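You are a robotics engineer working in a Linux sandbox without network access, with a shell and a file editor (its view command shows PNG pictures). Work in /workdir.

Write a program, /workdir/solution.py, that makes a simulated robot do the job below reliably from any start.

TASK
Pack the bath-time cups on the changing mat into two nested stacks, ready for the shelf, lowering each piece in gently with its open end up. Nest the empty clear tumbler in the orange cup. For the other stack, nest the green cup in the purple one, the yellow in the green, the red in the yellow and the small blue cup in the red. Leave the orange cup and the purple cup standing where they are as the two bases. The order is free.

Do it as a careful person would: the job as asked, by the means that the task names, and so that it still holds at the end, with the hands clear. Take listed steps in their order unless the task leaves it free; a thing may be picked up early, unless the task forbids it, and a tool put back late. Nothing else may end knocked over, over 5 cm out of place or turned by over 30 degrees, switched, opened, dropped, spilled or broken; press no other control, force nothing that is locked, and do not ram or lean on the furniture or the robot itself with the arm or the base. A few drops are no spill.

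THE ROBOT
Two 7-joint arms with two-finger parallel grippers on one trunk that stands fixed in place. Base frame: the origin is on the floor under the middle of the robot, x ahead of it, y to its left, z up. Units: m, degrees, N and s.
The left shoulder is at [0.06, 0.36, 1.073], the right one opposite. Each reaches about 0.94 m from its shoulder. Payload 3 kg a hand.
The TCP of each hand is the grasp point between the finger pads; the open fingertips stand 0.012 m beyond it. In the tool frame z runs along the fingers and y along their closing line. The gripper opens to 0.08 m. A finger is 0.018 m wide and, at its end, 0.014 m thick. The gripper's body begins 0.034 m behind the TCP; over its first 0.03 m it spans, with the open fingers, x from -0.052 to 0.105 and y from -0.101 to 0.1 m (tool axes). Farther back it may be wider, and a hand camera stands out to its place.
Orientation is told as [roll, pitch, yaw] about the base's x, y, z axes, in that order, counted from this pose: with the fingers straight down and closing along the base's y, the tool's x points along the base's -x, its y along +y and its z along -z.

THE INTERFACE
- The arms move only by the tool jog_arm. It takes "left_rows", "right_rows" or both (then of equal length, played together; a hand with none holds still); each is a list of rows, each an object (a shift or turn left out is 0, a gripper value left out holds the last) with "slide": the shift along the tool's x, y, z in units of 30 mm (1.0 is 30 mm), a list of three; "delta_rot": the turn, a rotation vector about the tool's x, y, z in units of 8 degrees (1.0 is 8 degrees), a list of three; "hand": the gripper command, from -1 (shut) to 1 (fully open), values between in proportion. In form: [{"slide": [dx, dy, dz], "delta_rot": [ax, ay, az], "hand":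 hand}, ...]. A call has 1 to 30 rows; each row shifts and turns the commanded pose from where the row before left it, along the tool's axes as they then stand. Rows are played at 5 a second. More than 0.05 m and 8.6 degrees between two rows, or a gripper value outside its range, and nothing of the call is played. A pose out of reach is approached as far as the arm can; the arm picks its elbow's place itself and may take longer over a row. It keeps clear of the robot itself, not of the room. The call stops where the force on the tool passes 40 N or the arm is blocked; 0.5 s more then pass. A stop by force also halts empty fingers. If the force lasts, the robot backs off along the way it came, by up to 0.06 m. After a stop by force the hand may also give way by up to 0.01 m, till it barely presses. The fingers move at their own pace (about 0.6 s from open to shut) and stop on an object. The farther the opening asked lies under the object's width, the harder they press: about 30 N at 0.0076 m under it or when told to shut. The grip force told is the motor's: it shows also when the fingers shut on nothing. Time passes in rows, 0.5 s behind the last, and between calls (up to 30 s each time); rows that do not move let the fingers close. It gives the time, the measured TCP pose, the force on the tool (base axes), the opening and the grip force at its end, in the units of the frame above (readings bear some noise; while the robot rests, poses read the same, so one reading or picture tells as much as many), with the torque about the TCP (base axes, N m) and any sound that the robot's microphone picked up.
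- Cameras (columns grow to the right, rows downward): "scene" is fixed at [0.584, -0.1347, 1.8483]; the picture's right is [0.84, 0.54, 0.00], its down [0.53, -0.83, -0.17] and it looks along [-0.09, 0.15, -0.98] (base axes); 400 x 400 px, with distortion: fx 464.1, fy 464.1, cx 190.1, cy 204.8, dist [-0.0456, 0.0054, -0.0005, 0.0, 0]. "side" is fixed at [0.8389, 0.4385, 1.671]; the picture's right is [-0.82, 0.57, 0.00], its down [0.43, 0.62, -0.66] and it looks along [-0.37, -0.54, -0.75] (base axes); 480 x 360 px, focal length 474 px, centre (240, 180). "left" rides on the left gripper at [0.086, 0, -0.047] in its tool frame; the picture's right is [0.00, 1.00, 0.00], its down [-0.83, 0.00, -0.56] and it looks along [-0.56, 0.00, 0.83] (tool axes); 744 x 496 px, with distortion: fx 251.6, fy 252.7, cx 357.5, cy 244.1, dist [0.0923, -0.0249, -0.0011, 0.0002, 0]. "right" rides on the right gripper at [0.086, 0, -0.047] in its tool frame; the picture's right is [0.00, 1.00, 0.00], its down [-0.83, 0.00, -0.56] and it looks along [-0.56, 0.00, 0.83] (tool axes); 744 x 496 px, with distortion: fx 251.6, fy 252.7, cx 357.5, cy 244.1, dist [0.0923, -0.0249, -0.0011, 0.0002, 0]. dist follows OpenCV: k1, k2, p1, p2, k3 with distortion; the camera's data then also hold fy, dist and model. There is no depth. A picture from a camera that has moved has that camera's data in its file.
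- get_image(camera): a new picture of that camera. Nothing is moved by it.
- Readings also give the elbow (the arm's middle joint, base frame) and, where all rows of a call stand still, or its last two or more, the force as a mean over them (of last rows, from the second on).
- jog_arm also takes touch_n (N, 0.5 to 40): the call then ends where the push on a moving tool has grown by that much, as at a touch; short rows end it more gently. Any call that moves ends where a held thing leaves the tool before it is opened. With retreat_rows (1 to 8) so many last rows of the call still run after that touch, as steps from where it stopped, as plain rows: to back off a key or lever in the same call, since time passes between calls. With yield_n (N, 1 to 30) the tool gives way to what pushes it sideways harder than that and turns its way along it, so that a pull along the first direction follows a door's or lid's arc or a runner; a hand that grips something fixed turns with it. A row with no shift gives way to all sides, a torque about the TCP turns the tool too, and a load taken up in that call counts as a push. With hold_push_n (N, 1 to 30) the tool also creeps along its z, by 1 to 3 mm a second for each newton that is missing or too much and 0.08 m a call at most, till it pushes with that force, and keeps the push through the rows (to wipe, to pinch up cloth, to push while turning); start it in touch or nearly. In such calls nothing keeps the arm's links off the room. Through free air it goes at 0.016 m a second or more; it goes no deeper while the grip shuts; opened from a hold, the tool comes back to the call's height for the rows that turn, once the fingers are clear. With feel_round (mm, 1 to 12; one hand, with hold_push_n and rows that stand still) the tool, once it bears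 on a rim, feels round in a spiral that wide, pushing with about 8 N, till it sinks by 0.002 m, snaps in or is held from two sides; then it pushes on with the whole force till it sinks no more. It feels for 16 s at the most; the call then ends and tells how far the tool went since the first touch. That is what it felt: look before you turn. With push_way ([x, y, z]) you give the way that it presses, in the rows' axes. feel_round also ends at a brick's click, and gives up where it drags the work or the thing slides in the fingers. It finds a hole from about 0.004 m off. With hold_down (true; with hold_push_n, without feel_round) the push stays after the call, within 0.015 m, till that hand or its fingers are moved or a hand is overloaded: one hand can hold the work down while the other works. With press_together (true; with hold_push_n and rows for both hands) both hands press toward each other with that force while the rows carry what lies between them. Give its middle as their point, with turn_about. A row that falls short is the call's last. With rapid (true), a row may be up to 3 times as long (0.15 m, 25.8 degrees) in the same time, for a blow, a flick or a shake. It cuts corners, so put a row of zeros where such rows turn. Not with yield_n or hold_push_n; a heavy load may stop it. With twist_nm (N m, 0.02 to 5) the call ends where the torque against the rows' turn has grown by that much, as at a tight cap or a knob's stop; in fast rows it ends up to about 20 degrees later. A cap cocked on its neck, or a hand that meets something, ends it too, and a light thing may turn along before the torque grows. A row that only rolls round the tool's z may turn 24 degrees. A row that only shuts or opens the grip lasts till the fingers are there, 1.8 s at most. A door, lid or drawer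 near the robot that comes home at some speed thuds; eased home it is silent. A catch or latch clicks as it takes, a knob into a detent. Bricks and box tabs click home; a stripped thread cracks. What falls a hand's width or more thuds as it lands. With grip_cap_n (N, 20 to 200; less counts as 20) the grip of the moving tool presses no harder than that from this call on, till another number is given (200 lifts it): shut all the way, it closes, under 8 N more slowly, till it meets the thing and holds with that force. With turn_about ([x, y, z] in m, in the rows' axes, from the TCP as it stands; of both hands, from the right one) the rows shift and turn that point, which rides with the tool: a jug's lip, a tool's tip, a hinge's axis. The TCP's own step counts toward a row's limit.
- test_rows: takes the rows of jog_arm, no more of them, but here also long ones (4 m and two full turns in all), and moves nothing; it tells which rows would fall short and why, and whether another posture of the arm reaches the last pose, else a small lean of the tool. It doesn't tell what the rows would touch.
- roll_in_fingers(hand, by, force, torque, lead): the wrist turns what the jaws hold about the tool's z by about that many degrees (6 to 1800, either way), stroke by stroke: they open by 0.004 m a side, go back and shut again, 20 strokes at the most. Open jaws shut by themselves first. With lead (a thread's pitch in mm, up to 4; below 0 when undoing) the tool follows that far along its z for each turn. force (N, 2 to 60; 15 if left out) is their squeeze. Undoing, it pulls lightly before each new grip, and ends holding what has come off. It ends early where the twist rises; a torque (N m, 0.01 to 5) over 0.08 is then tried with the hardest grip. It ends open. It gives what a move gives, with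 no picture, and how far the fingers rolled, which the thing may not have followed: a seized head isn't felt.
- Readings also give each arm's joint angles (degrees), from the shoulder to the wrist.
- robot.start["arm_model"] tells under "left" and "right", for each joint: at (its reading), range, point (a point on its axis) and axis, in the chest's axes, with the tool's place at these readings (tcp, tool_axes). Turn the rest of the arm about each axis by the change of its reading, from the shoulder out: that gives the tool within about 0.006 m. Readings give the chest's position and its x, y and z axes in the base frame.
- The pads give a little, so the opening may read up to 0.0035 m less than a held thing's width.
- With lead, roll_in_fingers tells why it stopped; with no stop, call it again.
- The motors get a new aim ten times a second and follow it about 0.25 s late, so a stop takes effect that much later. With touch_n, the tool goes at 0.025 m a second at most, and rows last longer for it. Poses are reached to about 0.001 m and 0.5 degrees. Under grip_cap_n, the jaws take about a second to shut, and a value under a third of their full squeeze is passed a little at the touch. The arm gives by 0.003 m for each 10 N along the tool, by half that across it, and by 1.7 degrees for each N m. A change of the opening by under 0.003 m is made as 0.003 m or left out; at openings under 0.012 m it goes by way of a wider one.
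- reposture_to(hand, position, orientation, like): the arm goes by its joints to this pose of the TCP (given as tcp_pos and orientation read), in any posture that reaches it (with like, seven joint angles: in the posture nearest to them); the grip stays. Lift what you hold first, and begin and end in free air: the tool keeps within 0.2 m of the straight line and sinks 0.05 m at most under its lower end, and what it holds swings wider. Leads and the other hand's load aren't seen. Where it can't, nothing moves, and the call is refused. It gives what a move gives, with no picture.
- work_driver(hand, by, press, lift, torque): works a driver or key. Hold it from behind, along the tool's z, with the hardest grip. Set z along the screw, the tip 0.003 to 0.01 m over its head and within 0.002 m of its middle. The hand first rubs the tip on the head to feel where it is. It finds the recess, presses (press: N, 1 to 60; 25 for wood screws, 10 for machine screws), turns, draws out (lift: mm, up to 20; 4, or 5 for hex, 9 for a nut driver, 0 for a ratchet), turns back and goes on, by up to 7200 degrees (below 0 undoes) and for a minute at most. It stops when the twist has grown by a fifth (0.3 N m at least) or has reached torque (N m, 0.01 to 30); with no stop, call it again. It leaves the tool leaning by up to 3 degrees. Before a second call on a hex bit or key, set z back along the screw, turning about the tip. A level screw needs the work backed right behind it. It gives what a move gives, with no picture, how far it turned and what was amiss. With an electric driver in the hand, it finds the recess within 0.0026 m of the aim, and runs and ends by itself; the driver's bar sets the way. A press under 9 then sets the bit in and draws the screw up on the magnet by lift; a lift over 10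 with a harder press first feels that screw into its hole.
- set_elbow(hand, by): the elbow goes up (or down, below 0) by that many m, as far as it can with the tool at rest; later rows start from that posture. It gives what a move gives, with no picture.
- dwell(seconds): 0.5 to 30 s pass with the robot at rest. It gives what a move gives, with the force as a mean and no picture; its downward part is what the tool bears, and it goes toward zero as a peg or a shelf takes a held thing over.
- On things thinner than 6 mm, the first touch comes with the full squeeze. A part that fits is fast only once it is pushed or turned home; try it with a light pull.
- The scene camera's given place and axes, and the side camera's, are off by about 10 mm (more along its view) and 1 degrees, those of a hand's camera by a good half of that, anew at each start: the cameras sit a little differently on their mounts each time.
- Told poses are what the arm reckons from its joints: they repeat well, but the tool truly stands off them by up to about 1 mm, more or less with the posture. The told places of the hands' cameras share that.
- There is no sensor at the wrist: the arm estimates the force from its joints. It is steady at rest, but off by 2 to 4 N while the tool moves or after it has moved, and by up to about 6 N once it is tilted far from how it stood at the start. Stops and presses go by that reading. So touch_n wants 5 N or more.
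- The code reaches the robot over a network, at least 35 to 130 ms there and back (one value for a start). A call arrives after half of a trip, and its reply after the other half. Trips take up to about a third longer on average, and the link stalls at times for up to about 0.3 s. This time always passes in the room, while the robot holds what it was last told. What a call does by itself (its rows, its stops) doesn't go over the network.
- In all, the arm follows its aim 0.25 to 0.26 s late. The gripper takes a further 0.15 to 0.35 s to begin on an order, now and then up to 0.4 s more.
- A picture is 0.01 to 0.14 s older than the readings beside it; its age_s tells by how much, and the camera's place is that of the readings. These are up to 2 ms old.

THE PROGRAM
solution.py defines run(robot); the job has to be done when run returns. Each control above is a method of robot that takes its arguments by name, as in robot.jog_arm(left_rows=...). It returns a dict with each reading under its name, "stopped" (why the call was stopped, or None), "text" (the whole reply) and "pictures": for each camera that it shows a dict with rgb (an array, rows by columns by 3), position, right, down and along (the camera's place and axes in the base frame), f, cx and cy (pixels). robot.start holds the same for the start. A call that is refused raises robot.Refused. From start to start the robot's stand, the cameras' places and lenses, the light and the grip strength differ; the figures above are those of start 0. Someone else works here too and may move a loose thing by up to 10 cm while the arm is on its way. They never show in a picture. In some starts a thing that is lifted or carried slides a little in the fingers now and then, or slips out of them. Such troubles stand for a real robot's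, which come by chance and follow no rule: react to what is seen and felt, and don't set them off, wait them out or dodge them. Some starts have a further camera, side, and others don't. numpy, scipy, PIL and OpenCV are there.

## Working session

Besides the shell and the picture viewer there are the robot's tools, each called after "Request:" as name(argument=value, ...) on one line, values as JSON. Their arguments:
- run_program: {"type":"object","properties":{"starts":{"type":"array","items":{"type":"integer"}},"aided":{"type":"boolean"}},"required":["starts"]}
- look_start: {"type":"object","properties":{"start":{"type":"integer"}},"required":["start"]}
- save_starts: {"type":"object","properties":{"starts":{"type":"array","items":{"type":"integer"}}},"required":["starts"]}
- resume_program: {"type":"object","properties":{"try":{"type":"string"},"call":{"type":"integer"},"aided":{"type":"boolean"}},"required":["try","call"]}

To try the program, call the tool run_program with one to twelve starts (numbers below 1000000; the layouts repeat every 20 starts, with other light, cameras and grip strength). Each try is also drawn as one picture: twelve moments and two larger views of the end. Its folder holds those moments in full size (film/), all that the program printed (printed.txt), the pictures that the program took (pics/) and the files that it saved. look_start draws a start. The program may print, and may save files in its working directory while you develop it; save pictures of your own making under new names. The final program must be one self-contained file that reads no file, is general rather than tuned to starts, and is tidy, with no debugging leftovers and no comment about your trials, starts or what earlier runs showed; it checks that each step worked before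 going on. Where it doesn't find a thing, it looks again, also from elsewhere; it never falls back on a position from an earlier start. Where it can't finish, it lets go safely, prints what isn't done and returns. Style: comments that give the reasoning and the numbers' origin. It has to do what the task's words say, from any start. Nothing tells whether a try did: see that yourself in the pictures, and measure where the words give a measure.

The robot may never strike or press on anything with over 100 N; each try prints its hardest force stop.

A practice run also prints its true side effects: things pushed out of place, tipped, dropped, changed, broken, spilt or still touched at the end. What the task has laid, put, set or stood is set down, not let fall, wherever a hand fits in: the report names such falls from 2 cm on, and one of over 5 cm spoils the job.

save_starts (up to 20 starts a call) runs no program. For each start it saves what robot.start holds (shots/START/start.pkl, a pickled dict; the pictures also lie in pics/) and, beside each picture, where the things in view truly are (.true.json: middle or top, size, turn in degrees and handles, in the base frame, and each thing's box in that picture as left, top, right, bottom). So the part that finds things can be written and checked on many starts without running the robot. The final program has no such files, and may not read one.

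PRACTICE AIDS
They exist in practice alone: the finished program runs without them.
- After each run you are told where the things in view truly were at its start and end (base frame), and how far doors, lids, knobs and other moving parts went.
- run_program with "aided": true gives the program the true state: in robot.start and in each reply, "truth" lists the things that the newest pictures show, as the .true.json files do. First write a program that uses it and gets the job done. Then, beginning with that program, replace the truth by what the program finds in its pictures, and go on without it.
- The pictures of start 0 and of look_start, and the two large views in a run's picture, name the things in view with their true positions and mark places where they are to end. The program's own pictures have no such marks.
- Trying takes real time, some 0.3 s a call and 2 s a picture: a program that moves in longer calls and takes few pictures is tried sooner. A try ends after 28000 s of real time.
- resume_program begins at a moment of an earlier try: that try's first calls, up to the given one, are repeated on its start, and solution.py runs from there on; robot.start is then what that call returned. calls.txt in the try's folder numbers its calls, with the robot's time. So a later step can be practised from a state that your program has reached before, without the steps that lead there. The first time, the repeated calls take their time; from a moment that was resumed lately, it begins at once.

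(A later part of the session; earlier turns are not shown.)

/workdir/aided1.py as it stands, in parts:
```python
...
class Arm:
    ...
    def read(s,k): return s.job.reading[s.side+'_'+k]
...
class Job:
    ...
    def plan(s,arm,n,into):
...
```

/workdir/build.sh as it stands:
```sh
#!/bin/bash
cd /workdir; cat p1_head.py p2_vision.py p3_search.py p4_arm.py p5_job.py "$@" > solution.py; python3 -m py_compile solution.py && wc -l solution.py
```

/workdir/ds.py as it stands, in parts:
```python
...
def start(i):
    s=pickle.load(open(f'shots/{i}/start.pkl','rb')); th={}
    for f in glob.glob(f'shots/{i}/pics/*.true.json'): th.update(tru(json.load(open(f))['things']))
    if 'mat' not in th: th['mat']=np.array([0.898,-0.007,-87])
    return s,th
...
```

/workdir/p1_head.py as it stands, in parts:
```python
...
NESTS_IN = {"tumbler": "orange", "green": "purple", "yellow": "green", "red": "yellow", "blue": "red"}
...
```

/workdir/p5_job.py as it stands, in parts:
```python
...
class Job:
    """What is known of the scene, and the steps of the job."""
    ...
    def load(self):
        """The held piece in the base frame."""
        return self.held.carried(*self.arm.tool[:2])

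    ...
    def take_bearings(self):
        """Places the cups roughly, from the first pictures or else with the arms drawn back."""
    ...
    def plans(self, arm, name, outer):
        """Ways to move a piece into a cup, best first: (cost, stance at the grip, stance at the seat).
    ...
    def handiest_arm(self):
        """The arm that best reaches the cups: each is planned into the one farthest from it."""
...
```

```bash
cd /workdir && cat p3_search.py p4_arm.py
```

```text
def patches(view, name):
    """Direction and distance (from its apparent size) of each patch of a cup's colour."""
    region = cv2.morphologyEx((view.labels == CUPS.index(name)).astype(np.uint8), cv2.MORPH_OPEN, np.ones((3, 3)))
    contours = cv2.findContours(region, cv2.RETR_EXTERNAL, cv2.CHAIN_APPROX_NONE)[0]
    for contour in sorted(contours, key=cv2.contourArea, reverse=True)[:5]:
        if cv2.contourArea(contour) > 80:
            rays = view.rays(contour[:, 0])
            direction = unit(rays.mean(0))
            yield direction, SHAPES[name][1] / np.linalg.norm(np.cross(rays, direction), axis=1).mean()


def locate_cups(views):
    """The largest group of cups that stand near each other at one height, roughly placed.

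    Bottles, labels and wood share the cups' colours, but not their outlines and company.
    """
    seen = []
    for view in views:
        for name in CUPS:
            for direction, distance in patches(view, name):
                guess = Piece(name, view.position + direction * distance - UP * SHAPES[name][2] / 2)
                (cup,), share, _ = fit_cups(view, [guess])
                if share > 0.7 and np.linalg.norm(cup.middle - view.position) < 1.5:
                    seen.append(cup)
    groups = [[cup for cup in seen if np.linalg.norm((cup.foot - seed.foot) * [1, 1, 7]) < 0.35] for seed in seen]
    return max(groups, key=lambda group: len({cup.name for cup in group}) + 0.1 * len(group), default=[])


def sight(view, stack, others, freedom):
    """Finds an upright cup or stack in a view: where it was, or else at a patch of its top's colour.

    Returns its cups, or None where the view doesn't show them well enough.
    """
    # The dark clefts between nested cups hide a part of their outlines.
    needed = 0.65 if len(stack) == 1 else 0.5
    cups, share, count = fit_cups(view, stack, others, freedom)
    if share > needed and count >= 20:
        return cups
    top, finds = stack[-1], []
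    for direction, distance in patches(view, top.name):
        along = (top.middle[2] - view.position[2]) / min(direction[2], -1e-3)
        if 0.5 < along / distance < 1.6:
            shift = view.position + along * direction - top.middle
            cups, share, count = fit_cups(view, [cup.shifted(shift) for cup in stack], others, freedom)
            if share > needed + 0.1 and count >= 25 and np.linalg.norm(shift) < 0.4:
                finds.append((count, cups))
    return max(finds, key=lambda find: find[0])[1] if finds else None


def pad_borders(view, reach):
    """Pairs the tips and backs of the black finger pads with their borders in the picture."""
    place, axes, gap = view.tool
    # On the pads' front faces (tool x = 9 mm); the figures are measured from the hand's pictures.
    tips = [[0.009, gap / 2 + y, 0.0102, 0, 0, 1] for y in np.linspace(0.002, 0.0065, 6)]
    backs = [[0.009, gap / 2 + 0.0096, z, 0, 1, 0] for z in np.linspace(-0.002, 0.009, 6)]
    marks = np.array(tips + backs).reshape(-1, 2, 3)
    marks = np.vstack([marks, marks * [1, -1, 1]]) @ axes.T
    points, outward = place + marks[:, 0], marks[:, 1]
    pixels = view.project(points)
    normals = unit(view.project(points + 1e-4 * np.cross(outward, axes[:, 0])) - pixels)[:, ::-1] * [1, -1]
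    normals *= np.sign(((view.project(points + 1e-4 * outward) - pixels) * normals).sum(1))[:, None]
    borders, found = find_borders(view, (view.image.max(2) < 0.36).astype(np.float32), pixels, normals, reach)
    return points[found], borders[found], normals[found]


def calibrate(views, stacks):
    """Finds how a hand's camera truly sits, from several views of the roughly known cups.

    Returns the mount and how much higher the cups stand than thought, such that all views
    agree on each cup's place; or None where too few cups show.
    """
    sightings = []
    for view in views:
        for index, stack in enumerate(stacks):
            others = [cup for other in stacks if other is not stack for cup in other]
            cups = sight(view, stack, others, 3) or []
            for known, cup in zip(stack, cups):
                points, borders, normals, _ = match_cup(view, cup, others + [c for c in cups if c is not cup], 3)
                shift = cup.foot - known.foot
                sightings.append((view, index, shift, points - shift, borders, normals))
    if len(sightings) < 8 or len({view for view, *_ in sightings}) < 3:
        return None
    shifts = [[shift[:2] for _, seen, shift, *_ in sightings if seen == index] for index in range(len(stacks))]
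    state = np.r_[np.zeros(6), np.median([shift[2] for _, _, shift, *_ in sightings]),
                  np.ravel([np.median(some, axis=0) if some else (0, 0) for some in shifts])]

    def residuals(state, pads):
        for view in views:
            view.set_mount(state[:6])
        # Neighbouring points err alike, so the mount's tolerance (5 mm, 0.6 degrees) counts thrice.
        return np.concatenate([misfit(view, points + np.r_[state[7:].reshape(-1, 2)[index], state[6]], borders, normals)
                               for view, index, _, points, borders, normals in sightings]
                              + [misfit(view, *match) for view, match in pads]
                              + [state[:3] / 0.005, state[3:6] / 0.01] * 3)

    # The cups alone bring the camera near enough for the pads to be found; those then tie it to the fingers.
    for reach, spread in ((0, 5), (0, 1), (14, 1), (5, 0.7)):
        pads = [(view, pad_borders(view, reach)) for view in views if reach]
        state = least_squares(residuals, state, args=(pads,), loss="cauchy", f_scale=spread,
                              x_scale=0.001, max_nfev=15).x
        remaining = np.median(np.abs(residuals(state, pads)))
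    return (state[:6], state[6]) if remaining < 1.5 else None


def grid(radius, step):
    """Level shifts that fill a circle."""
    line = np.arange(-int(radius / step), int(radius / step) + 1) * step
    shifts = np.stack(np.meshgrid(line, line, [0.0]), -1).reshape(-1, 3)
    return shifts[np.linalg.norm(shifts, axis=1) <= radius]


def tumbler_scorer(views, cups, blur):
    """A function that tells how well edges run along the tumbler's lines (up to 1), for each shift of it."""
    fields = []
    for view in views:
        # The cups' own rims and walls are rubbed out, lest they pass for the tumbler's.
        field = view.edges.copy()
        for cup in cups:
            _, pixels, _, shows = outline(view, cup, count=160)
            for pixel in pixels[0, shows[0] | (np.arange(shows.size) < 160)].astype(int).tolist():
                cv2.circle(field, pixel, 5, 0, -1)
        # Taking off the wider mean leaves thin lines, and drops the mat's broad shading.
        fields.append(cv2.GaussianBlur(field, (0, 0), blur) - cv2.GaussianBlur(field, (0, 0), 9))

    def scores(tumbler, shifts):
        total = shown = whole = 0
        for view, field in zip(views, fields):
            _, pixels, normals, shows = outline(view, tumbler, shifts, 24 if len(shifts) > 1000 else 48)
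            along = view.sample(field, pixels)
            nx, ny = normals[..., 0], normals[..., 1]
            # Points of a foreshortened line crowd together and count for less.
            weight = np.minimum(np.linalg.norm(np.gradient(pixels, axis=1), axis=2), 6)
            total = total + ((along[..., 0] * (nx * nx - ny * ny) + along[..., 1] * 2 * nx * ny) * shows * weight).sum(1)
            shown, whole = shown + (shows * weight).sum(1), whole + weight.sum(1)
        # Counting most of the outline at least keeps a short arc on a chance edge from scoring high.
        return total / np.maximum(shown, 0.6 * whole)

    return scores


def find_tumbler(views, guess, radius, cups):
    """The place within radius of a guess where the tumbler's lines show best, and its score."""
    coarse, fine = tumbler_scorer(views, cups, 2.5), tumbler_scorer(views, cups, 1.5)
    shifts = grid(radius, 0.004 if radius > 0.03 else 0.002)
    scores = np.concatenate([coarse(guess, part) for part in np.array_split(shifts, len(shifts) // 2500 + 1)])
    for cup in cups:
        # It stands in the orange cup or clear of it, and clear of the others.
        apart = np.linalg.norm((guess.foot + shifts - cup.foot)[:, :2], axis=1)
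        scores[(apart < cup.rim_radius + 0.02) & ((apart > 0.015) | (cup.name != "orange"))] = -1
    finds = []
    for _ in range(4):
        near = shifts[scores.argmax()] + grid(0.005, 0.0005)
        scores[np.linalg.norm(shifts - near.mean(0), axis=1) < 0.012] = -1
        near_scores = fine(guess, near)
        finds.append((Piece(guess.name, guess.foot + near[near_scores.argmax()], guess.axis), near_scores.max()))
    return max(finds, key=lambda find: find[1])


def find_held_tumbler(view, guess, cups):
    """The tumbler in the fingers, and its score: it can only slide or swing square to their closing line."""
    place, axes, _ = view.tool
    scorer = tumbler_scorer([view], cups, 2)
    shifts = grid(0.015, 0.001) @ axes.T[[0, 2, 1]]
    finds = []
    for swing in np.radians(np.arange(-14, 15, 2)):
        turn = swing * axes[:, 1]
        swung = Piece(guess.name, place + turned(guess.foot - place, turn), turned(guess.axis, turn))
        # Its faint lines leave some doubt, so a slide has to show: 10 mm or 6 degrees cost 0.08.
        scores = scorer(swung, shifts) - 3 * np.linalg.norm(shifts, axis=1) - 0.3 * abs(swing)
        finds.append((Piece(swung.name, swung.foot + shifts[scores.argmax()], swung.axis), scores.max()))
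    return max(finds, key=lambda find: find[1])


class Mat:
    """The changing mat: a level floor between two raised sides."""

    # Distance from its middle line, and the rise there (measured from its end's silhouette).
    # Beyond its edges stand bottles and taps, which count as a wall.
    PROFILE = ([0.0, 0.15, 0.222, 0.28, 0.3], [0.0, 0.0, 0.076, 0.076, 0.2])

    def __init__(self, floor):
        self.floor = floor
        self.middle = np.zeros(3)
        self.across = np.zeros(3)

    def find_sides(self, views, cups):
        """Finds the two long edges, 0.5 m apart, where the white mat ends against darker things."""
        feet = np.array([cup.foot for cup in cups])
        centre = np.r_[feet[:, :2].mean(0), self.floor]
        offsets = np.arange(-0.15, 0.151, 0.005)
        # The blue channel tells the mat best from wood and tiles.
        blues = [np.log(view.image[..., 2] + 0.05) for view in views]
        best = -np.inf
        for angle in np.radians(np.arange(0, 180, 2)):
            across = np.array([np.cos(angle), np.sin(angle), 0])
            line = centre + 0.065 * UP + np.arange(-0.3, 0.301, 0.02)[:, None] * np.cross(UP, across)
            # The cups stand on the level part.
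            score = -1e3 * (np.abs(((feet - centre) @ across)[:, None] - offsets).max(0) > 0.16)
            for side in (-1, 1):
                for view, blue in zip(views, blues):
                    inner, outer = (view.project(line + (offsets + side * half)[:, None, None] * across)
                                    for half in (0.238, 0.262))
                    shown = view.sample(view.clear, inner) * view.sample(view.clear, outer)
                    score += (shown * np.tanh(3 * (view.sample(blue, inner) - view.sample(blue, outer)))).sum(1)
            if score.max() > best:
                best, self.across = score.max(), across
                self.middle = centre + offsets[score.argmax()] * across

    def distance(self, points):
        """Height of points over the mat, taken square to its 45 degree slopes."""
        rise = np.interp(np.abs((points - self.middle) @ self.across), *self.PROFILE)
        return (points[..., 2] - self.floor - rise) * np.where(rise > 0, 0.7, 1)


def box_faces(x, y, z, step):
    """Points on the faces of a box, at most a step apart."""
    lines = [np.linspace(low, high, int(np.ceil((high - low) / step)) + 1) for low, high in (x, y, z)]
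    points = np.stack(np.meshgrid(*lines, indexing="ij"), -1)
    on_face = np.ones(points.shape[:3], bool)
    on_face[1:-1, 1:-1, 1:-1] = False
    return points[on_face]


# The hand without its fingers, in tool axes, from its given span and its pictures:
# palm, plug at its back, camera, the camera's stalk, wrist.
HAND = np.vstack([box_faces((-0.028, 0.028), (-0.102, 0.102), (-0.094, -0.034), 0.015),
                  box_faces((-0.053, -0.028), (-0.018, 0.018), (-0.08, -0.034), 0.012),
                  box_faces((0.075, 0.105), (-0.016, 0.016), (-0.075, -0.034), 0.012),
                  box_faces((0.03, 0.075), (-0.008, 0.008), (-0.09, -0.06), 0.016),
                  box_faces((-0.05, 0.05), (-0.05, 0.05), (-0.26, -0.1), 0.035)])


def tool_axes(orientation):
    """The tool's axes as columns, from roll, pitch and yaw as the robot tells them."""
    return Rotation.from_euler("xyz", orientation, degrees=True).as_matrix() @ np.diag([-1.0, 1.0, -1.0])


def wrapped(angle):
    return (angle + 180) % 360 - 180


class Stance:
    """A pose of the hand with its closing line level.

    The fingers lean by tilt from straight down, toward the heading; the camera rides behind.
    """

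    def __init__(self, place, heading, tilt):
        self.place, self.heading, self.tilt = np.array(place, float), heading, tilt
        self.axes = tool_axes([0, -tilt, heading])

    def shifted(self, shift):
        return Stance(self.place + shift, self.heading, self.tilt)

    def backed(self, distance):
        """Drawn back along the fingers."""
        return self.shifted(-distance * self.axes[:, 2])

    def at_height(self, height):
        return self.shifted((height - self.place[2]) * UP)

    def to_base(self, points):
        return points @ self.axes.T + self.place

    @property
    def tip_depth(self):
        """How far the fingertips' lowest corner (tool x 9 mm, z 12 mm) lies under the TCP."""
        return np.abs(self.axes[2]) @ [0.009, 0, 0.012]


class Arm:
    """One arm with its gripper and camera."""

    def __init__(self, robot, side):
        self.robot, self.side, self.reading = robot, side, robot.start
        self.shoulder = np.add(robot.start["chest position"], robot.start["arm_model"][side]["point"][1])
        self.first_place = self.tool[0]
        self.mount = None  # how the camera truly sits, once it is calibrated

    @property
    def tool(self):
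        """The TCP's place, the tool's axes and the opening."""
        place, orientation, gap = (self.reading[f"{self.side}_{key}"] for key in ("tcp_pos", "orientation", "finger_gap"))
        return np.array(place), tool_axes(orientation), gap

    @property
    def gap(self):
        return self.tool[2]

    @property
    def stance(self):
        place, axes, _ = self.tool
        return Stance(place, np.degrees(np.arctan2(-axes[0, 1], axes[1, 1])), np.degrees(np.arctan2(-axes[2, 0], -axes[2, 2])))

    def bearing(self, place):
        return np.degrees(np.arctan2(*(place - self.shoulder)[1::-1]))

    def twist(self, stance):
        """How far the hand is turned from facing away from the shoulder."""
        return wrapped(stance.heading - self.bearing(stance.place))

    def strain(self, stance):
        """0 where the arm takes a stance at ease, 1 near its limits.

        By the arm's model the wrist lies 0.207 m behind the TCP and 0.088 m aside, and gets
        0.213 to 0.719 m from the shoulder. A hand twisted much past a right angle brings
        the forearm low and the wrist near its stops.
        """
        flange = stance.backed(0.207).place - self.shoulder
        along = flange @ stance.axes[:, 2]
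        reach = np.hypot(along, np.linalg.norm(flange - along * stance.axes[:, 2]) - 0.088)
        return max((reach - 0.685) / 0.025, (0.27 - reach) / 0.035, (abs(self.twist(stance)) - 85) / 22, 0)

    def between(self, start, goal, step, turn):
        """Stances from start to goal, at most a step and a turn apart, that never wind the wrist round."""
        swing = self.twist(goal) - self.twist(start) + wrapped(self.bearing(goal.place) - self.bearing(start.place))
        tilting = goal.tilt - start.tilt
        count = int(np.ceil(max(np.linalg.norm(goal.place - start.place) / step, np.hypot(swing, tilting) / turn, 1)))
        return [Stance(start.place + share * (goal.place - start.place), start.heading + share * swing,
                       start.tilt + share * tilting) for share in np.arange(1, count + 1) / count]

    def rows(self, way, step, turn):
        """The rows that lead through the stances of a way."""
        place, axes, _ = self.tool
        last, rows = self.stance, []
        for goal in way:
            for stance in self.between(last, goal, step, turn):
                rotation = Rotation.from_matrix(axes.T @ stance.axes).as_rotvec(degrees=True)
                # A hand that was knocked askew is righted over several rows, within their limit.
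                rotation *= min(1, (turn + 1) / (np.linalg.norm(rotation) + 1e-9))
                rows.append({"slide": ((stance.place - place) @ axes / 0.03).tolist(), "delta_rot": (rotation / 8).tolist()})
                place, axes = stance.place, axes @ Rotation.from_rotvec(rotation, degrees=True).as_matrix()
            last = goal
        return rows

    def can_follow(self, way):
        try:
            return "every row is in reach" in self.robot.test_rows(**{f"{self.side}_rows": self.rows(way, 0.2, 45)})["text"]
        except self.robot.Refused:
            return False

    def play(self, rows, **options):
        """Plays rows, 30 to a call; returns why they were stopped, if they were."""
        for first in range(0, len(rows), 30):
            try:
                self.reading = self.robot.jog_arm(**{f"{self.side}_rows": rows[first:first + 30]}, **options)
            except self.robot.Refused as refusal:
                raise Trouble(f"a move was refused: {refusal}") from refusal
            if self.reading["stopped"]:
                return self.reading["stopped"]
        return None

    def move(self, way, step=0.03):
        """Goes through free air."""
        stopped = self.play(self.rows(way, step, 7))
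        if stopped or np.linalg.norm(self.tool[0] - way[-1].place) > 0.008:
            raise Trouble(f"the hand didn't arrive: {stopped or 'out of reach'}")

    def feel_to(self, goal, step=0.004):
        """Goes slowly till it is there or touches something; returns how far it fell short."""
        self.play(self.rows([goal], step, 3), touch_n=TOUCH_N)
        return np.linalg.norm(self.tool[0] - goal.place)

    def draw_in(self):
        """Gets out of the other arm's way: rises to its first height and goes back before its shoulder.

        A wall may stand close beside the robot, so the hand keeps within the shoulders' span
        (or where it began) and feels its way.
        """
        x, y, z = self.first_place
        outward = np.sign(self.shoulder[1])
        rest = [min(x, self.shoulder[0] + 0.3), outward * max(outward * y, abs(self.shoulder[1]) - 0.11), z]
        self.feel_to(self.stance.at_height(z), 0.005)
        self.feel_to(Stance(rest, 0, 0), 0.005)

    def set_gap(self, gap):
        self.play([{"hand": gap / 0.04 - 1}], grip_cap_n=GRIP_N)

    def look(self):
        picture = self.robot.get_image(camera=self.side)["pictures"][self.side]
        return View(picture, np.zeros(6) if self.mount is None else self.mount, self.tool)
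```

```bash
cd /workdir && cat p5_job.py devlog.py
```

```text
def sits_in(inner, outer):
    """Whether a piece is seated upright in its outer cup, within what a picture can tell."""
    offset = inner.foot - outer.foot - SEAT_RISE[inner.name] * UP
    play = 0.013 if inner.name == "tumbler" else 0.006
    return np.linalg.norm(offset[:2]) < play and abs(offset[2]) < 0.007 and inner.lean < 8


def opening_for(name):
    """8 mm of room on each side of the rim, as far as the gripper opens."""
    return min(0.08, 2 * SHAPES[name][1] + 0.016)


def grip_depth(name, tilt):
    """How far under the rim the TCP goes.

    A nested cup stands only 10 mm proud, so cups are held shallowly. The tumbler is held
    deeper, as far as its rim then stays 8 mm from the palm (34 mm behind the TCP).
    """
    if name != "tumbler":
        return 0.002
    angle = np.radians(abs(tilt))
    return np.clip((0.026 - SHAPES[name][1] * np.sin(angle)) / np.cos(angle), 0.002, 0.02)


class Job:
    """What is known of the scene, and the steps of the job."""

    def __init__(self, robot):
        self.robot = robot
        self.arms = [Arm(robot, side) for side in ("left", "right")]
        self.arm = None
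        self.mat = None
        self.centre = None  # the middle of the cups, on the mat
        self.pieces = {}  # the pieces whose place is known, save the held one
        self.doubts = {}  # how far off those places may be
        self.held = None  # the piece in the fingers, in tool axes
        self.bumps = []  # stances on the way to which the hand touched something

    # ---- What is where

    @property
    def load(self):
        """The held piece in the base frame."""
        return self.held.carried(*self.arm.tool[:2])

    def hold(self, piece):
        place, axes, _ = self.arm.tool
        self.held = piece.carried(-place @ axes, axes.T)

    def nested(self, name):
        outer = NESTS_IN.get(name)
        return name in self.pieces and outer in self.pieces and sits_in(self.pieces[name], self.pieces[outer])

    def stacks(self):
        """The known cups, grouped as they stand in each other, outermost first."""
        stacks = []
        for name in CUPS:
            if self.nested(name):
                stacks[-1].append(self.pieces[name])
            elif name in self.pieces:
                stacks.append([self.pieces[name]])
        return stacks

    def besides(self, *names):
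        return [piece for name, piece in self.pieces.items() if name not in names]

    def observe(self, view):
        """Brings the cups' places up to date from a view; returns the names of those it shows."""
        loads = [self.load] if self.held else []
        missing = [[Piece(name, self.centre)] for name in CUPS
                   if name not in self.pieces and not (self.held and self.held.name == name)]
        seen = set()
        for stack in self.stacks() + missing:
            others = self.besides(*(cup.name for cup in stack)) + loads
            cups = sight(view, stack, others, 2)
            if not cups:
                continue
            # A sighting is weighed against the earlier ones, unless it shows that the cup was moved.
            shift = cups[0].foot - stack[0].foot
            old, new = self.doubts.get(stack[0].name, 1.0), view.doubt(cups[0].middle)
            weight = 1 if np.linalg.norm(shift) > 2 * np.hypot(old, new) else old ** 2 / (old ** 2 + new ** 2)
            for cup in stack:
                self.pieces[cup.name] = cup.shifted(weight * shift)
                self.doubts[cup.name] = max(np.sqrt(weight) * new, 0.002)
                seen.add(cup.name)
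        return seen

    def take_bearings(self):
        """Places the cups roughly, from the first pictures or else with the arms drawn back."""
        tools = {arm.side: arm.tool for arm in self.arms}
        views = [View(picture, tool=tools.get(name)) for name, picture in self.robot.start["pictures"].items()]
        for heading in (0, 50, -50, None):
            cups = locate_cups(views)
            if len({cup.name for cup in cups}) >= 3:
                break
            if heading is None:
                raise Trouble("the cups are nowhere to be seen")
            for arm in self.arms:
                arm.draw_in()
                arm.feel_to(Stance(arm.tool[0], heading, 20))
                views.append(arm.look())
            views.append(View(self.robot.get_image(camera="scene")["pictures"]["scene"]))
        self.mat = Mat(np.median([cup.foot[2] for cup in cups]))
        for name in {cup.name for cup in cups}:
            foot = np.median([cup.foot for cup in cups if cup.name == name], axis=0)
            self.pieces[name] = Piece(name, [*foot[:2], self.mat.floor])
        self.centre = np.mean([cup.foot for cup in self.pieces.values()], axis=0)

    def survey(self, target, turn=0):
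        """Views of a spot on the mat from four sides, differing enough to calibrate on."""
        views = []
        for twist, tilt, distance in ((-50, -10, 0.27), (0, 10, 0.3), (60, -15, 0.27), (10, -25, 0.3)):
            aim = Stance(target, self.arm.bearing(target) + twist + turn, tilt)
            # The camera sits at [0.086, 0, -0.047] and looks along [-0.56, 0, 0.83] (tool axes).
            stance = aim.shifted(-aim.axes @ (np.array([0.086, 0, -0.047]) + distance * np.array([-0.56, 0, 0.83])))
            stance = stance.at_height(max(stance.place[2], self.mat.floor + 0.17))
            # Where that is too near or too far for the arm, the wide lens makes up for a shift.
            outward = unit((target - self.arm.shoulder) * LEVEL)
            for shift in sorted(np.arange(-0.2, 0.21, 0.02), key=abs):
                shifted = stance.shifted(shift * outward)
                if self.arm.strain(shifted) < 0.3:
                    way = self.route(shifted)
                    if way:
                        self.arm.move(way, 0.04)
                        views.append(self.arm.look())
                    break
        return views

    def bring_in(self, arm):
        """Makes an arm the working one: parks the other, and calibrates this one's camera."""
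        for other in self.arms:
            if other is not arm:
                other.draw_in()
        self.arm, views = arm, []
        arm.set_gap(0.08)
        for turn in (0, 25, -25):
            if arm.mount is None:
                views += self.survey(self.centre, turn)
                arm.mount, rise = calibrate(views, self.stacks()) or (None, 0)
                self.mat.floor += rise
                self.centre += rise * UP
                self.pieces = {name: piece.shifted(rise * UP) for name, piece in self.pieces.items()}
        if arm.mount is None:
            raise Trouble(f"the {arm.side} camera sees too little of the cups to be calibrated")
        return views

    def take_stock(self, views):
        """Enters all that a survey's views show, the tumbler too if it is being sought."""
        for view in views:
            self.observe(view)
        if "tumbler" not in self.pieces and views:
            tumbler, score = find_tumbler(views, Piece("tumbler", self.centre), 0.35, self.besides())
            # Over several views the tumbler scores 0.25 or more, and chance edges under 0.1.
            if score > 0.15:
                self.pieces["tumbler"] = tumbler

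    def seek(self, name, last_seen):
        """Forgets where a piece was and looks for it afresh, there and along the mat."""
        self.pieces.pop(name, None)
        self.doubts.pop(name, None)
        lengthwise = np.cross(UP, self.mat.across)
        for target, turn in ((last_seen, 0), (self.centre + 0.12 * lengthwise, 25), (self.centre - 0.12 * lengthwise, -25)):
            views = self.survey(np.r_[target[:2], self.mat.floor], turn)
            if name in NESTS_IN and self.find_in_outer(name, views):
                return
            self.take_stock(views)
            if name in self.pieces:
                return
        raise Trouble(f"the {name} piece is not to be found standing on the mat")

    def find_in_outer(self, name, views):
        """Whether views show a piece in its outer cup; if so it is entered as it sits there."""
        outer = self.pieces.get(NESTS_IN[name])
        if outer is None or not views:
            return False
        seated = Piece(name, outer.foot + SEAT_RISE[name] * UP)
        if name == "tumbler":
            tumbler, score = find_tumbler(views, seated, 0.014, self.besides(name))
            if score > 0.15:
                self.pieces[name] = tumbler
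            return score > 0.15
        fits = [fit_cups(view, [seated], self.besides(name), 5) for view in views]
        (cup,), share, count = max(fits, key=lambda fit: fit[2])
        if share < 0.65 or count < 20:
            return False
        # A wedged cup's height is known better than one picture tells it.
        self.pieces[name] = Piece(name, [*cup.foot[:2], seated.foot[2]]) if sits_in(cup, outer) else cup
        return True

    # ---- Planning

    def room(self, stance, gap, handled=None, beside_fingers=(), held=None):
        """The least distance of the hand, and what it holds, from the mat and the other pieces."""
        hand, fingers = stance.to_base(HAND), stance.to_base(finger_points(gap).reshape(-1, 3))
        if held:
            fingers = np.vstack([fingers, stance.to_base(held.surface())])
        both = np.vstack([hand, fingers])
        return min([self.mat.distance(both).min()]
                   + [piece.distance(hand if piece.name in beside_fingers else both).min() for piece in self.besides(handled)])

    def route(self, goal):
        """The lowest way to a stance that clears everything by 15 mm and is in reach, or None."""
        start = self.arm.stance
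        for height in min(start.place[2], goal.place[2]) + np.arange(0, 0.25, 0.015):
            first, second = (end.at_height(max(height, end.place[2])) for end in (start, goal))
            if all(self.room(stance, self.arm.gap, held=self.held) > 0.015
                   for stance in [first, *self.arm.between(first, second, 0.015, 7)]):
                return [first, second, goal] if self.arm.can_follow([first, second, goal]) else None
        return None

    def cost(self, arm, stance, name, beside_fingers=()):
        """How awkward it is to come to a stance along the fingers, and to rise from it."""
        strain = max(arm.strain(stance), arm.strain(stance.shifted(0.06 * UP)), arm.strain(stance.backed(0.06)))
        if strain > 1:
            return np.inf
        room = min(self.room(stance.backed(back), opening_for(name), name, beside_fingers) for back in (0, 0.03))
        bumps = sum(np.linalg.norm(bump.place - stance.place) < 0.02 and abs(wrapped(bump.heading - stance.heading)) < 35
                    for bump in self.bumps)
        # Places are known to 2 or 3 mm; 20 mm of room is ample.
        return np.inf if room < 0.003 else strain ** 2 + 2 * max(0, 1 - room / 0.02) ** 2 + abs(arm.twist(stance)) / 400 + bumps

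    def plans(self, arm, name, outer):
        """Ways to move a piece into a cup, best first: (cost, stance at the grip, stance at the seat).

        The pieces are round, so the hand may turn between the two, but it keeps its tilt.
        """
        piece, seat = self.pieces[name], Piece(name, outer.foot + SEAT_RISE[name] * UP)
        stack = [other.name for other in self.besides() if np.linalg.norm((other.foot - outer.foot)[:2]) < 0.015]
        headings, plans = np.arange(-180, 180, 10), []
        for tilt in range(-55, 56, 5):
            grips, seats = ([Stance(end.rim - grip_depth(name, tilt) * end.axis, heading, tilt) for heading in headings]
                            for end in (piece, seat))
            seat_costs = np.array([self.cost(arm, stance, name, stack) for stance in seats])
            for grip in grips if np.isfinite(seat_costs).any() else []:
                # A tilted fingertip stops on the outer rim sooner, which the tall tumbler needn't mind.
                costs = (self.cost(arm, grip, name) + seat_costs + np.abs(wrapped(headings - grip.heading)) / 150
                         + (tilt / (45 if name == "tumbler" else 25)) ** 2)
                if np.isfinite(costs.min()):
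                    plans.append((costs.min(), grip, seats[costs.argmin()]))
        return sorted(plans, key=lambda plan: plan[0])

    def handiest_arm(self):
        """The arm that best reaches the cups: each is planned into the one farthest from it."""
        def awkwardness(arm):
            farthest = max(self.pieces.values(), key=lambda cup: np.linalg.norm(cup.foot - arm.shoulder))
            return sum(min([20] + [plan[0] for plan in self.plans(arm, name, farthest)])
                       for name in self.pieces if name in NESTS_IN)

        # Near ties go to the first arm, so that the choice doesn't hang on a few rough millimetres.
        first, second = self.arms
        return second if 1.3 * awkwardness(second) + 1 < awkwardness(first) else first

    # ---- Handling

    def hover(self, name):
        """Opens the hand over a piece, as the best plan has it that the arm can follow."""
        for _, grip, seat in self.plans(self.arm, name, self.pieces[NESTS_IN[name]])[:15]:
            way = self.route(grip.backed(0.065))
            if way and self.arm.can_follow([*way, grip, grip.shifted(0.06 * UP), seat.shifted(0.05 * UP), seat]):
                self.arm.move(way)
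                self.arm.set_gap(opening_for(name))
                return grip, seat
        raise OutOfReach(f"the {self.arm.side} hand finds no way to the {name} piece")

    def track(self, name):
        """Looks at the piece that the hand is coming to; returns how far it is from where it was."""
        before, view = self.pieces[name], self.arm.look()
        seen = self.observe(view)
        if name == "tumbler":
            # In a single view the tumbler scores 0.16 or more, and chance edges up to as much.
            near, near_score = find_tumbler([view], before, 0.01, self.besides(name))
            far, far_score = find_tumbler([view], before, 0.11, self.besides(name))
            moved = far_score > max(near_score + 0.06, 0.2)
            if moved or near_score > 0.13:
                self.pieces[name] = far if moved else near
                seen.add(name)
        if name not in seen:
            raise Trouble(f"the {name} piece is not where it was")
        return self.pieces[name].rim - before.rim

    def reach_for(self, name):
        """Brings the open fingers round a piece's rim; returns the stance planned for its seat.

        It is looked at from above, with the fingertips just short of it, and between them,
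        for someone may shift it at any time.
        """
        for _ in range(6):
            grip, seat = self.hover(name)
            over_rim = (self.pieces[name].rim[2] - grip.place[2] + grip.tip_depth + 0.007) / -grip.axes[2, 2]
            for back in (over_rim, 0, None):
                shift = self.track(name)
                if np.linalg.norm(shift) > 0.005:
                    break
                grip = grip.shifted(shift)
                if back is None:
                    # Closing centres the piece between the pads; across them the hand has to.
                    if np.linalg.norm(self.arm.tool[0] - grip.place) > 0.003:
                        self.arm.feel_to(grip)
                    return seat
                if self.arm.feel_to(grip.backed(back), 0.004 if back == 0 else 0.005) > 0.004:
                    self.bumps.append(grip)
                    self.arm.move([self.arm.stance.backed(0.03)], 0.01)
                    self.track(name)
                    break
        raise Trouble(f"the fingers don't get round the {name} piece")

    def feel_load(self):
        """Checks by the opening that the piece is in the fingers; the pads give by up to 4 mm."""
        if not -0.008 < self.arm.gap - 2 * self.held.rim_radius < 0.004:
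            name, self.held = self.held.name, None
            raise Trouble(f"the {name} piece is not in the fingers")

    def look_at_load(self):
        """Measures how the piece now lies in the fingers; returns the view and the cups it shows."""
        self.feel_load()
        view = self.arm.look()
        if self.held.name == "tumbler":
            piece, _ = find_held_tumbler(view, self.load, self.besides())
        else:
            (piece,), share, _ = fit_cups(view, [self.load], self.besides(), 5)
            if share < 0.6:
                raise Trouble(f"the {piece.name} cup lies oddly in the fingers")
        self.hold(piece)
        return view, self.observe(view)

    def take(self, name):
        self.arm.set_gap(0)
        self.hold(self.pieces.pop(name))
        self.feel_load()
        self.arm.move([self.arm.stance.shifted(0.025 * UP)], 0.01)
        self.look_at_load()

    def stance_with_foot_at(self, foot, heading):
        """The stance that holds the piece upright with its foot at a place."""
        tilt = self.arm.stance.tilt
        upright = np.degrees(np.arctan2(-self.held.axis[0], -self.held.axis[2]))
        # A lean of up to 4 degrees is within what a picture can tell, and does no harm.
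        stance = Stance(foot, heading, upright if abs(upright - tilt) > 4 else tilt)
        return stance.shifted(-stance.axes @ self.held.foot)

    def carry_to(self, goal):
        way = self.route(goal)
        if not way:
            raise Trouble(f"there is no way to carry the {self.held.name} piece")
        self.arm.move(way, 0.02)

    def lower_in(self, name, heading):
        """Carries the held piece over its outer cup and lowers it till it is all but seated."""
        outer_name = NESTS_IN[name]
        for _ in range(5):
            self.carry_to(self.stance_with_foot_at(self.pieces[outer_name].rim + 0.02 * UP, heading))
            view, seen = self.look_at_load()
            outer = self.pieces[outer_name]
            if outer_name not in seen and match_cup(view, outer, [*self.besides(outer_name), self.load], 3)[3] > 35:
                raise Trouble(f"the {outer_name} cup is not where it was")
            # The foot has 5 mm of room in the outer rim; a lesser error is taken up on the way.
            goal = self.stance_with_foot_at(outer.foot + SEAT_RISE[name] * UP, heading)
            if np.linalg.norm((goal.place - self.arm.tool[0])[:2]) > 0.006:
                continue
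            self.arm.move([goal.at_height(self.arm.tool[0][2] - 0.008)], 0.005)
            # The fingertips stop 1.5 mm over the outer rim, so as not to drag it when they open.
            self.arm.feel_to(goal.at_height(max(goal.place[2], outer.rim[2] + goal.tip_depth + 0.0015)), 0.003)
            self.look_at_load()
            if self.load.foot[2] - outer.foot[2] - SEAT_RISE[name] < 0.013:
                return
        raise Trouble(f"the {name} piece doesn't go into the {outer_name} cup")

    def let_go(self):
        """Opens and draws back; returns where the piece was left."""
        piece, self.held = self.load, None
        self.arm.set_gap(opening_for(piece.name))
        self.arm.move([self.arm.stance.backed(0.05)], 0.01)
        return piece

    def set_aside(self):
        """Stands the held piece on the nearest free spot of the mat."""
        heading, name = self.arm.stance.heading, self.held.name
        spots = np.r_[self.load.foot[:2], self.mat.floor] + grid(0.25, 0.02)
        for spot in sorted(spots, key=lambda spot: np.linalg.norm(spot - self.load.foot)):
            stance = self.stance_with_foot_at(spot, heading)
            if (self.room(stance.shifted(0.02 * UP), opening_for(name), held=self.held) > 0.018
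                    and self.cost(self.arm, stance, name) < 1 and self.route(stance.shifted(0.02 * UP))):
                self.carry_to(stance.shifted(0.02 * UP))
                break
        self.feel_load()
        self.arm.feel_to(self.arm.stance.shifted((self.mat.floor - self.load.foot[2]) * UP), 0.003)
        return self.let_go()

    def nest(self, name):
        seat = self.reach_for(name)
        self.take(name)
        self.lower_in(name, seat.heading)
        self.let_go()
        view = self.arm.look()
        self.find_in_outer(name, [view])
        self.observe(view)
        if not self.nested(name):
            raise Trouble(f"the {name} piece doesn't sit in the {NESTS_IN[name]} cup")

    def clear_hand(self):
        """Leaves the hand empty, open and well above the pieces, whatever it was at."""
        for _ in range(2):
            if self.held:
                try:
                    self.feel_load()
                    self.set_aside()
                except Trouble as trouble:
                    print(trouble)
        if self.held:
            self.arm.feel_to(self.arm.stance.shifted((self.mat.floor - self.load.foot[2]) * UP), 0.003)
            self.let_go()
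        stance = self.arm.stance
        self.arm.play(self.arm.rows([stance.at_height(max(stance.place[2], self.mat.floor + 0.2))], 0.02, 7))
        self.arm.set_gap(0.08)

    def see_to(self, name):
        """Nests one piece, looking afresh and trying again after any trouble."""
        last_seen, outer = self.centre, NESTS_IN[name]
        for attempt in range(5):
            try:
                if attempt or name not in self.pieces:
                    self.seek(name, last_seen)
                if outer not in self.pieces:
                    self.seek(outer, self.centre)
                if not self.nested(name):
                    self.nest(name)
                return
            except Trouble as trouble:
                print(trouble)
                last_seen = self.pieces[name].foot if name in self.pieces else self.arm.tool[0]
                self.clear_hand()
                if isinstance(trouble, OutOfReach):
                    self.take_stock(self.bring_in(next(arm for arm in self.arms if arm is not self.arm)))

    def review(self):
        """Looks at everything once more, and forgets the pieces that are not seen to be in place."""
        views = self.survey(self.centre)
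        seen = set().union(*(self.observe(view) for view in views))
        if self.find_in_outer("tumbler", views):
            seen.add("tumbler")
        self.pieces = {name: piece for name, piece in self.pieces.items() if name in seen}
        self.take_stock(views)

    def undone(self):
        return [name for name in NESTS_IN if not self.nested(name)]

    def run(self):
        self.take_bearings()
        views = self.bring_in(self.handiest_arm())
        self.take_stock(views)
        self.mat.find_sides(views, [stack[0] for stack in self.stacks()])
        for _ in range(2):
            for name in self.undone():
                # A cup that has yet to be lifted must stay empty.
                if NESTS_IN[name] not in self.undone():
                    self.see_to(name)
            self.review()
            if not self.undone():
                return


def run(robot):
    job = Job(robot)
    try:
        job.run()
    except Trouble as trouble:
        print(trouble)
    if job.arm:
        job.clear_hand()
    undone = ", ".join(f"{name} in {NESTS_IN[name]}" for name in job.undone())
    print(f"Not done: {undone}." if undone else "Both stacks are nested.")


# ---- DEV ONLY
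import functools, pickle, time
_F = open('log.txt', 'w'); _DATA = []; _DEPTH = [0]
def _log(*a): print('  ' * _DEPTH[0], *a, file=_F, flush=True)
def _fmt(x):
    if isinstance(x, Piece): return f'<{x.name} {np.round(x.foot, 4).tolist()} lean {x.lean:.0f}>'
    if isinstance(x, Stance): return f'<S {np.round(x.place, 4).tolist()} h{x.heading:.0f} t{x.tilt:.0f}>'
    if isinstance(x, View): return 'view'
    if isinstance(x, (Arm, Job)): return ''
    if isinstance(x, np.ndarray): return str(np.round(x, 4).tolist())
    if isinstance(x, (list, tuple, set)): return '[' + ' '.join(_fmt(y) for y in list(x)[:7]) + ']'
    if isinstance(x, float): return f'{x:.4f}'
    return str(x)
def _wrap(f, args=True):
    @functools.wraps(f)
    def g(*a, **k):
        _log(f.__name__, _fmt(a) if args else ''); _DEPTH[0] += 1; t = time.process_time()
        try: r = f(*a, **k)
        except Exception as e:
            _log('!!', repr(e)); _DEPTH[0] -= 1; raise
        if r is not None: _log('->', _fmt(r), f'({time.process_time() - t:.1f}s)')
        _DEPTH[0] -= 1
        return r
    return g
for _n in 'take_bearings survey bring_in seek find_in_outer hover track take look_at_load lower_in let_go set_aside clear_hand see_to handiest_arm right_up review'.split():
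    if hasattr(Job, _n): setattr(Job, _n, _wrap(getattr(Job, _n)))
Job.hold = _wrap(Job.hold); Arm.feel_to = _wrap(Arm.feel_to)
for _n in 'calibrate find_tumbler find_held_tumbler find_fallen'.split():
    if _n in globals(): globals()[_n] = _wrap(globals()[_n], False)
_play = Arm.play
def _p(self, rows, **k):
    r = _play(self, rows, **k); d = self.reading; s = self.side
    _log('jog', d['t'], len(rows), _fmt(self.stance), 'gap', self.gap, d[s + '_grip_force'], 'E', d[s + '_elbow'], 'F', d[s + '_force'], r or '', [l for l in d['text'].split('\n') if not l.startswith(('left_', 'right_', 't:', 'chest', 'left joints', 'right joints', 'stopped'))] or '')
    return r
Arm.play = _p
_can = Arm.can_follow
def _c(self, way):
    r = _can(self, way)
    if not r: _log('cannot', _fmt(way))
    return r
Arm.can_follow = _c
_W = {'orange': .083, 'purple': .076, 'green': .069, 'yellow': .062, 'red': .055, 'blue': .048, 'tumbler': .064}
_TRUE = {}
def _look(self):
    r = self.robot.get_image(camera=self.side); p = r['pictures'][self.side]
    for t in r.get('truth', []):
        if t['name'] in ('stacking cup', 'toothbrush glass'):
            n = 'tumbler' if t['name'][0] == 't' else min(CUPS, key=lambda n: abs(_W[n] - max(t['size'])))
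            c = np.array(t['centre'])
            if n not in _TRUE or np.linalg.norm(c - _TRUE[n]) > 0.0015 or t['tilt'] > 2: _log('   TRUE', n, 'foot', (c - UP * SHAPES[n][2] / 2).round(4).tolist(), 'tilt', t['tilt'])
            _TRUE[n] = c
    _DATA.append(dict(tag=str(len(_DATA)), side=self.side, pic=p, truth=r.get('truth'), mount=self.mount, reading={k: v for k, v in self.reading.items() if k not in ('pictures', 'truth', 'arm_model')}))
    _log('look', len(_DATA) - 1)
    return View(p, np.zeros(6) if self.mount is None else self.mount, self.tool)
Arm.look = _look
_run = run
def run(robot):
    try: _run(robot)
    finally: pickle.dump(_DATA, open('data.pkl', 'wb'))
```

```bash
cd /workdir && ls && ls runs shots/0 && cat > t_handy.py <<'EOF'
import pickle, sys, time
src = ''.join(open(f).read() for f in 'p1_head.py p2_vision.py p3_search.py p4_arm.py p5_job.py'.split())
exec(src)
class R:
    pass
for s in range(20):
    r = R(); r.start = pickle.load(open(f'shots/{s}/start.pkl','rb'))
    job = Job(r); t=time.process_time(); job.take_bearings(); t1=time.process_time()-t
    central = min(job.pieces.values(), key=lambda cup: np.linalg.norm(cup.foot - job.centre))
    out=[]
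    for arm in job.arms:
        out.append([round(min([20]+[p[0] for p in job.plans(arm,n,job.pieces.get('purple',central))]),1) for n in job.pieces if n in NESTS_IN])
    print(s, sorted(job.pieces), central.name, out, [round(np.linalg.norm((job.centre-a.shoulder)[:2]),2) for a in job.arms], round(t1,1), round(time.process_time()-t,1))
EOF
python3 t_handy.py
```

```text
__pycache__
aided1.py
build.sh
cal.pkl
col.py
col2.py
devlog.py
ds.py
exp1.py
exp2.py
explib.py
fitdim.py
fitpad.py
kin.py
lib.py
matprof.py
mont.py
mounts.pkl
p1_head.py
p2_vision.py
p3_search.py
p4_arm.py
p5_job.py
pics
runs
shots
solution.py
start0
summ.py
t_cal.py
t_mat.py
t_start.py
t_track.py
t_track2.py
t_tumb_dim.py
view
runs:
002_start0
003_start0
004_start0
004_start1
004_start11
005_start11
006_start1
006_start14
006_start17
006_start2
006_start3
006_start4
006_start5
006_start7
007_start0
007_start1
007_start11
008_start0
008_start1
008_start11

shots/0:
pics
start.pkl
0 ['blue', 'green', 'orange', 'purple', 'red', 'yellow'] purple [[np.float64(0.2), np.float64(0.0), np.float64(0.0), np.float64(0.0)], [np.float64(0.1), np.float64(0.1), np.float64(0.2), np.float64(0.1)]] [np.float64(0.67), np.float64(0.68)] 0.7 5.5
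1 ['blue', 'green', 'orange', 'purple', 'red', 'yellow'] purple [[20, np.float64(1.1), np.float64(1.8), np.float64(1.4)], [np.float64(0.2), np.float64(0.2), np.float64(1.2), np.float64(1.8)]] [np.float64(0.82), np.float64(0.33)] 0.8 3.8
2 ['blue', 'green', 'orange', 'purple', 'red', 'yellow'] purple [[np.float64(0.0), np.float64(0.0), np.float64(0.0), np.float64(0.0)], [np.float64(0.2), np.float64(0.2), np.float64(0.1), np.float64(0.1)]] [np.float64(0.62), np.float64(0.66)] 0.8 5.9
3 ['blue', 'green', 'orange', 'purple', 'red', 'yellow'] purple [[np.float64(0.2), np.float64(0.0), np.float64(0.0), np.float64(0.0)], [np.float64(0.1), np.float64(0.1), np.float64(0.1), np.float64(0.1)]] [np.float64(0.67), np.float64(0.67)] 0.7 5.5
4 ['blue', 'green', 'orange', 'purple', 'red', 'yellow'] purple [[20, np.float64(1.4), np.float64(2.2), np.float64(2.1)], [np.float64(0.1), np.float64(0.1), np.float64(0.9), np.float64(1.3)]] [np.float64(0.83), np.float64(0.34)] 0.8 3.6
5 ['blue', 'green', 'orange', 'purple', 'red', 'yellow'] purple [[np.float64(0.0), np.float64(0.0), np.float64(0.0), np.float64(0.0)], [np.float64(0.2), np.float64(0.2), np.float64(0.1), np.float64(0.1)]] [np.float64(0.62), np.float64(0.66)] 0.5 5.3
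6 ['blue', 'green', 'orange', 'purple', 'red', 'yellow'] purple [[np.float64(0.2), np.float64(0.0), np.float64(0.0), np.float64(0.0)], [np.float64(0.2), np.float64(0.1), np.float64(0.1), np.float64(0.1)]] [np.float64(0.67), np.float64(0.67)] 0.7 5.4
7 ['blue', 'green', 'orange', 'purple', 'red', 'yellow'] purple [[20, np.float64(1.2), np.float64(2.1), np.float64(1.9)], [np.float64(0.1), np.float64(0.1), np.float64(1.0), np.float64(1.7)]] [np.float64(0.83), np.float64(0.33)] 0.7 3.9
8 ['blue', 'green', 'orange', 'purple', 'red', 'yellow'] purple [[np.float64(0.0), np.float64(0.0), np.float64(0.0), np.float64(0.0)], [np.float64(0.1), np.float64(0.1), np.float64(0.1), np.float64(0.1)]] [np.float64(0.62), np.float64(0.66)] 0.6 6.1
9 ['blue', 'green', 'orange', 'purple', 'red', 'yellow'] purple [[np.float64(0.3), np.float64(0.0), np.float64(0.0), np.float64(0.0)], [np.float64(0.1), np.float64(0.1), np.float64(0.1), np.float64(0.1)]] [np.float64(0.68), np.float64(0.67)] 0.7 5.8
10 ['blue', 'green', 'orange', 'purple', 'red', 'yellow'] purple [[20, np.float64(1.2), np.float64(2.3), np.float64(2.0)], [np.float64(0.1), np.float64(0.2), np.float64(0.9), np.float64(1.5)]] [np.float64(0.83), np.float64(0.34)] 0.7 3.9
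11 ['blue', 'green', 'orange', 'purple', 'red', 'yellow'] purple [[np.float64(1.3), np.float64(0.4), np.float64(0.4), np.float64(0.3)], [np.float64(0.2), np.float64(1.4), np.float64(0.3), np.float64(0.3)]] [np.float64(0.77), np.float64(0.77)] 0.7 3.8
12 ['blue', 'green', 'orange', 'purple', 'red', 'yellow'] purple [[np.float64(0.3), np.float64(0.0), np.float64(0.0), np.float64(0.0)], [np.float64(0.1), np.float64(0.1), np.float64(0.1), np.float64(0.1)]] [np.float64(0.68), np.float64(0.67)] 0.8 5.8
13 ['blue', 'green', 'orange', 'purple', 'red', 'yellow'] purple [[20, np.float64(1.3), np.float64(2.4), np.float64(2.2)], [np.float64(0.1), np.float64(0.1), np.float64(1.0), np.float64(1.6)]] [np.float64(0.83), np.float64(0.33)] 0.6 3.7
14 ['blue', 'green', 'orange', 'purple', 'red', 'yellow'] purple [[np.float64(1.8), np.float64(0.5), np.float64(0.4), np.float64(0.4)], [np.float64(0.3), np.float64(1.4), np.float64(0.3), np.float64(0.3)]] [np.float64(0.77), np.float64(0.77)] 0.7 3.7
15 ['blue', 'green', 'orange', 'purple', 'red', 'yellow'] purple [[np.float64(0.3), np.float64(0.0), np.float64(0.0), np.float64(0.0)], [np.float64(0.2), np.float64(0.1), np.float64(0.1), np.float64(0.1)]] [np.float64(0.67), np.float64(0.67)] 0.7 5.9
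16 ['blue', 'green', 'orange', 'purple', 'red', 'yellow'] purple [[20, np.float64(1.3), np.float64(2.7), np.float64(2.0)], [np.float64(0.2), np.float64(0.2), np.float64(1.6), np.float64(1.0)]] [np.float64(0.83), np.float64(0.33)] 0.8 3.9
17 ['blue', 'green', 'orange', 'purple', 'red', 'yellow'] purple [[np.float64(1.2), np.float64(0.3), np.float64(0.4), np.float64(0.4)], [np.float64(0.4), np.float64(2.1), np.float64(0.5), np.float64(0.4)]] [np.float64(0.77), np.float64(0.78)] 0.8 3.8
18 ['blue', 'green', 'orange', 'purple', 'red', 'yellow'] purple [[np.float64(0.0), np.float64(0.0), np.float64(0.0), np.float64(0.0)], [np.float64(0.2), np.float64(0.1), np.float64(0.2), np.float64(0.2)]] [np.float64(0.62), np.float64(0.66)] 0.8 6.4
19 ['blue', 'green', 'orange', 'purple', 'red', 'yellow'] purple [[np.float64(0.0), np.float64(0.0), np.float64(0.0), np.float64(0.0)], [np.float64(0.2), np.float64(0.2), np.float64(0.1), np.float64(0.1)]] [np.float64(0.62), np.float64(0.66)] 0.8 6.2
```

```bash
cd /workdir && python3 - <<'EOF'
s=open('p5_job.py').read()
old=s[s.index('    def handiest_arm'):s.index('        # Near ties go')]
new='''    def handiest_arm(self):
        """The arm that best reaches the cups: each is planned into the most central one."""
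        central = min(self.pieces.values(), key=lambda cup: np.linalg.norm(cup.foot - self.centre))

        def awkwardness(arm):
            return sum(min([20] + [plan[0] for plan in self.plans(arm, name, central)])
                       for name in self.pieces if name in NESTS_IN)

'''
s=s.replace(old,new)
open('p5_job.py','w').write(s)
EOF
./build.sh devlog.py; cat summ.py
```

```text
1248 solution.py
import pickle,json,glob,sys
import numpy as np
def truth(i):
    th={}
    for f in sorted(glob.glob(f'shots/{i}/pics/*.true.json')):
        for t in json.load(open(f))['things']:
            if 'size' in t: th[(t['name'],tuple(t['centre']))]=t
    return list(th.values())
if __name__=='__main__':
  for i in range(20):
    s=pickle.load(open(f'shots/{i}/start.pkl','rb'))
    print('==',i,'L',s['left_tcp_pos'],s['left_orientation'],'R',s['right_tcp_pos'],s['right_orientation'],list(s['pictures']), 'chest',s['chest position'], 'scene',s['pictures']['scene']['position'],s['pictures']['scene']['rgb'].shape, s['pictures']['left']['f'],s['pictures']['left']['rgb'].shape)
    for t in sorted(truth(i),key=lambda t:(t['name'],-t['size'][0])):
        print('   ',t['name'],t['centre'],t['size'],t['yaw'],t['tilt'],t['foot_top_z'])
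```

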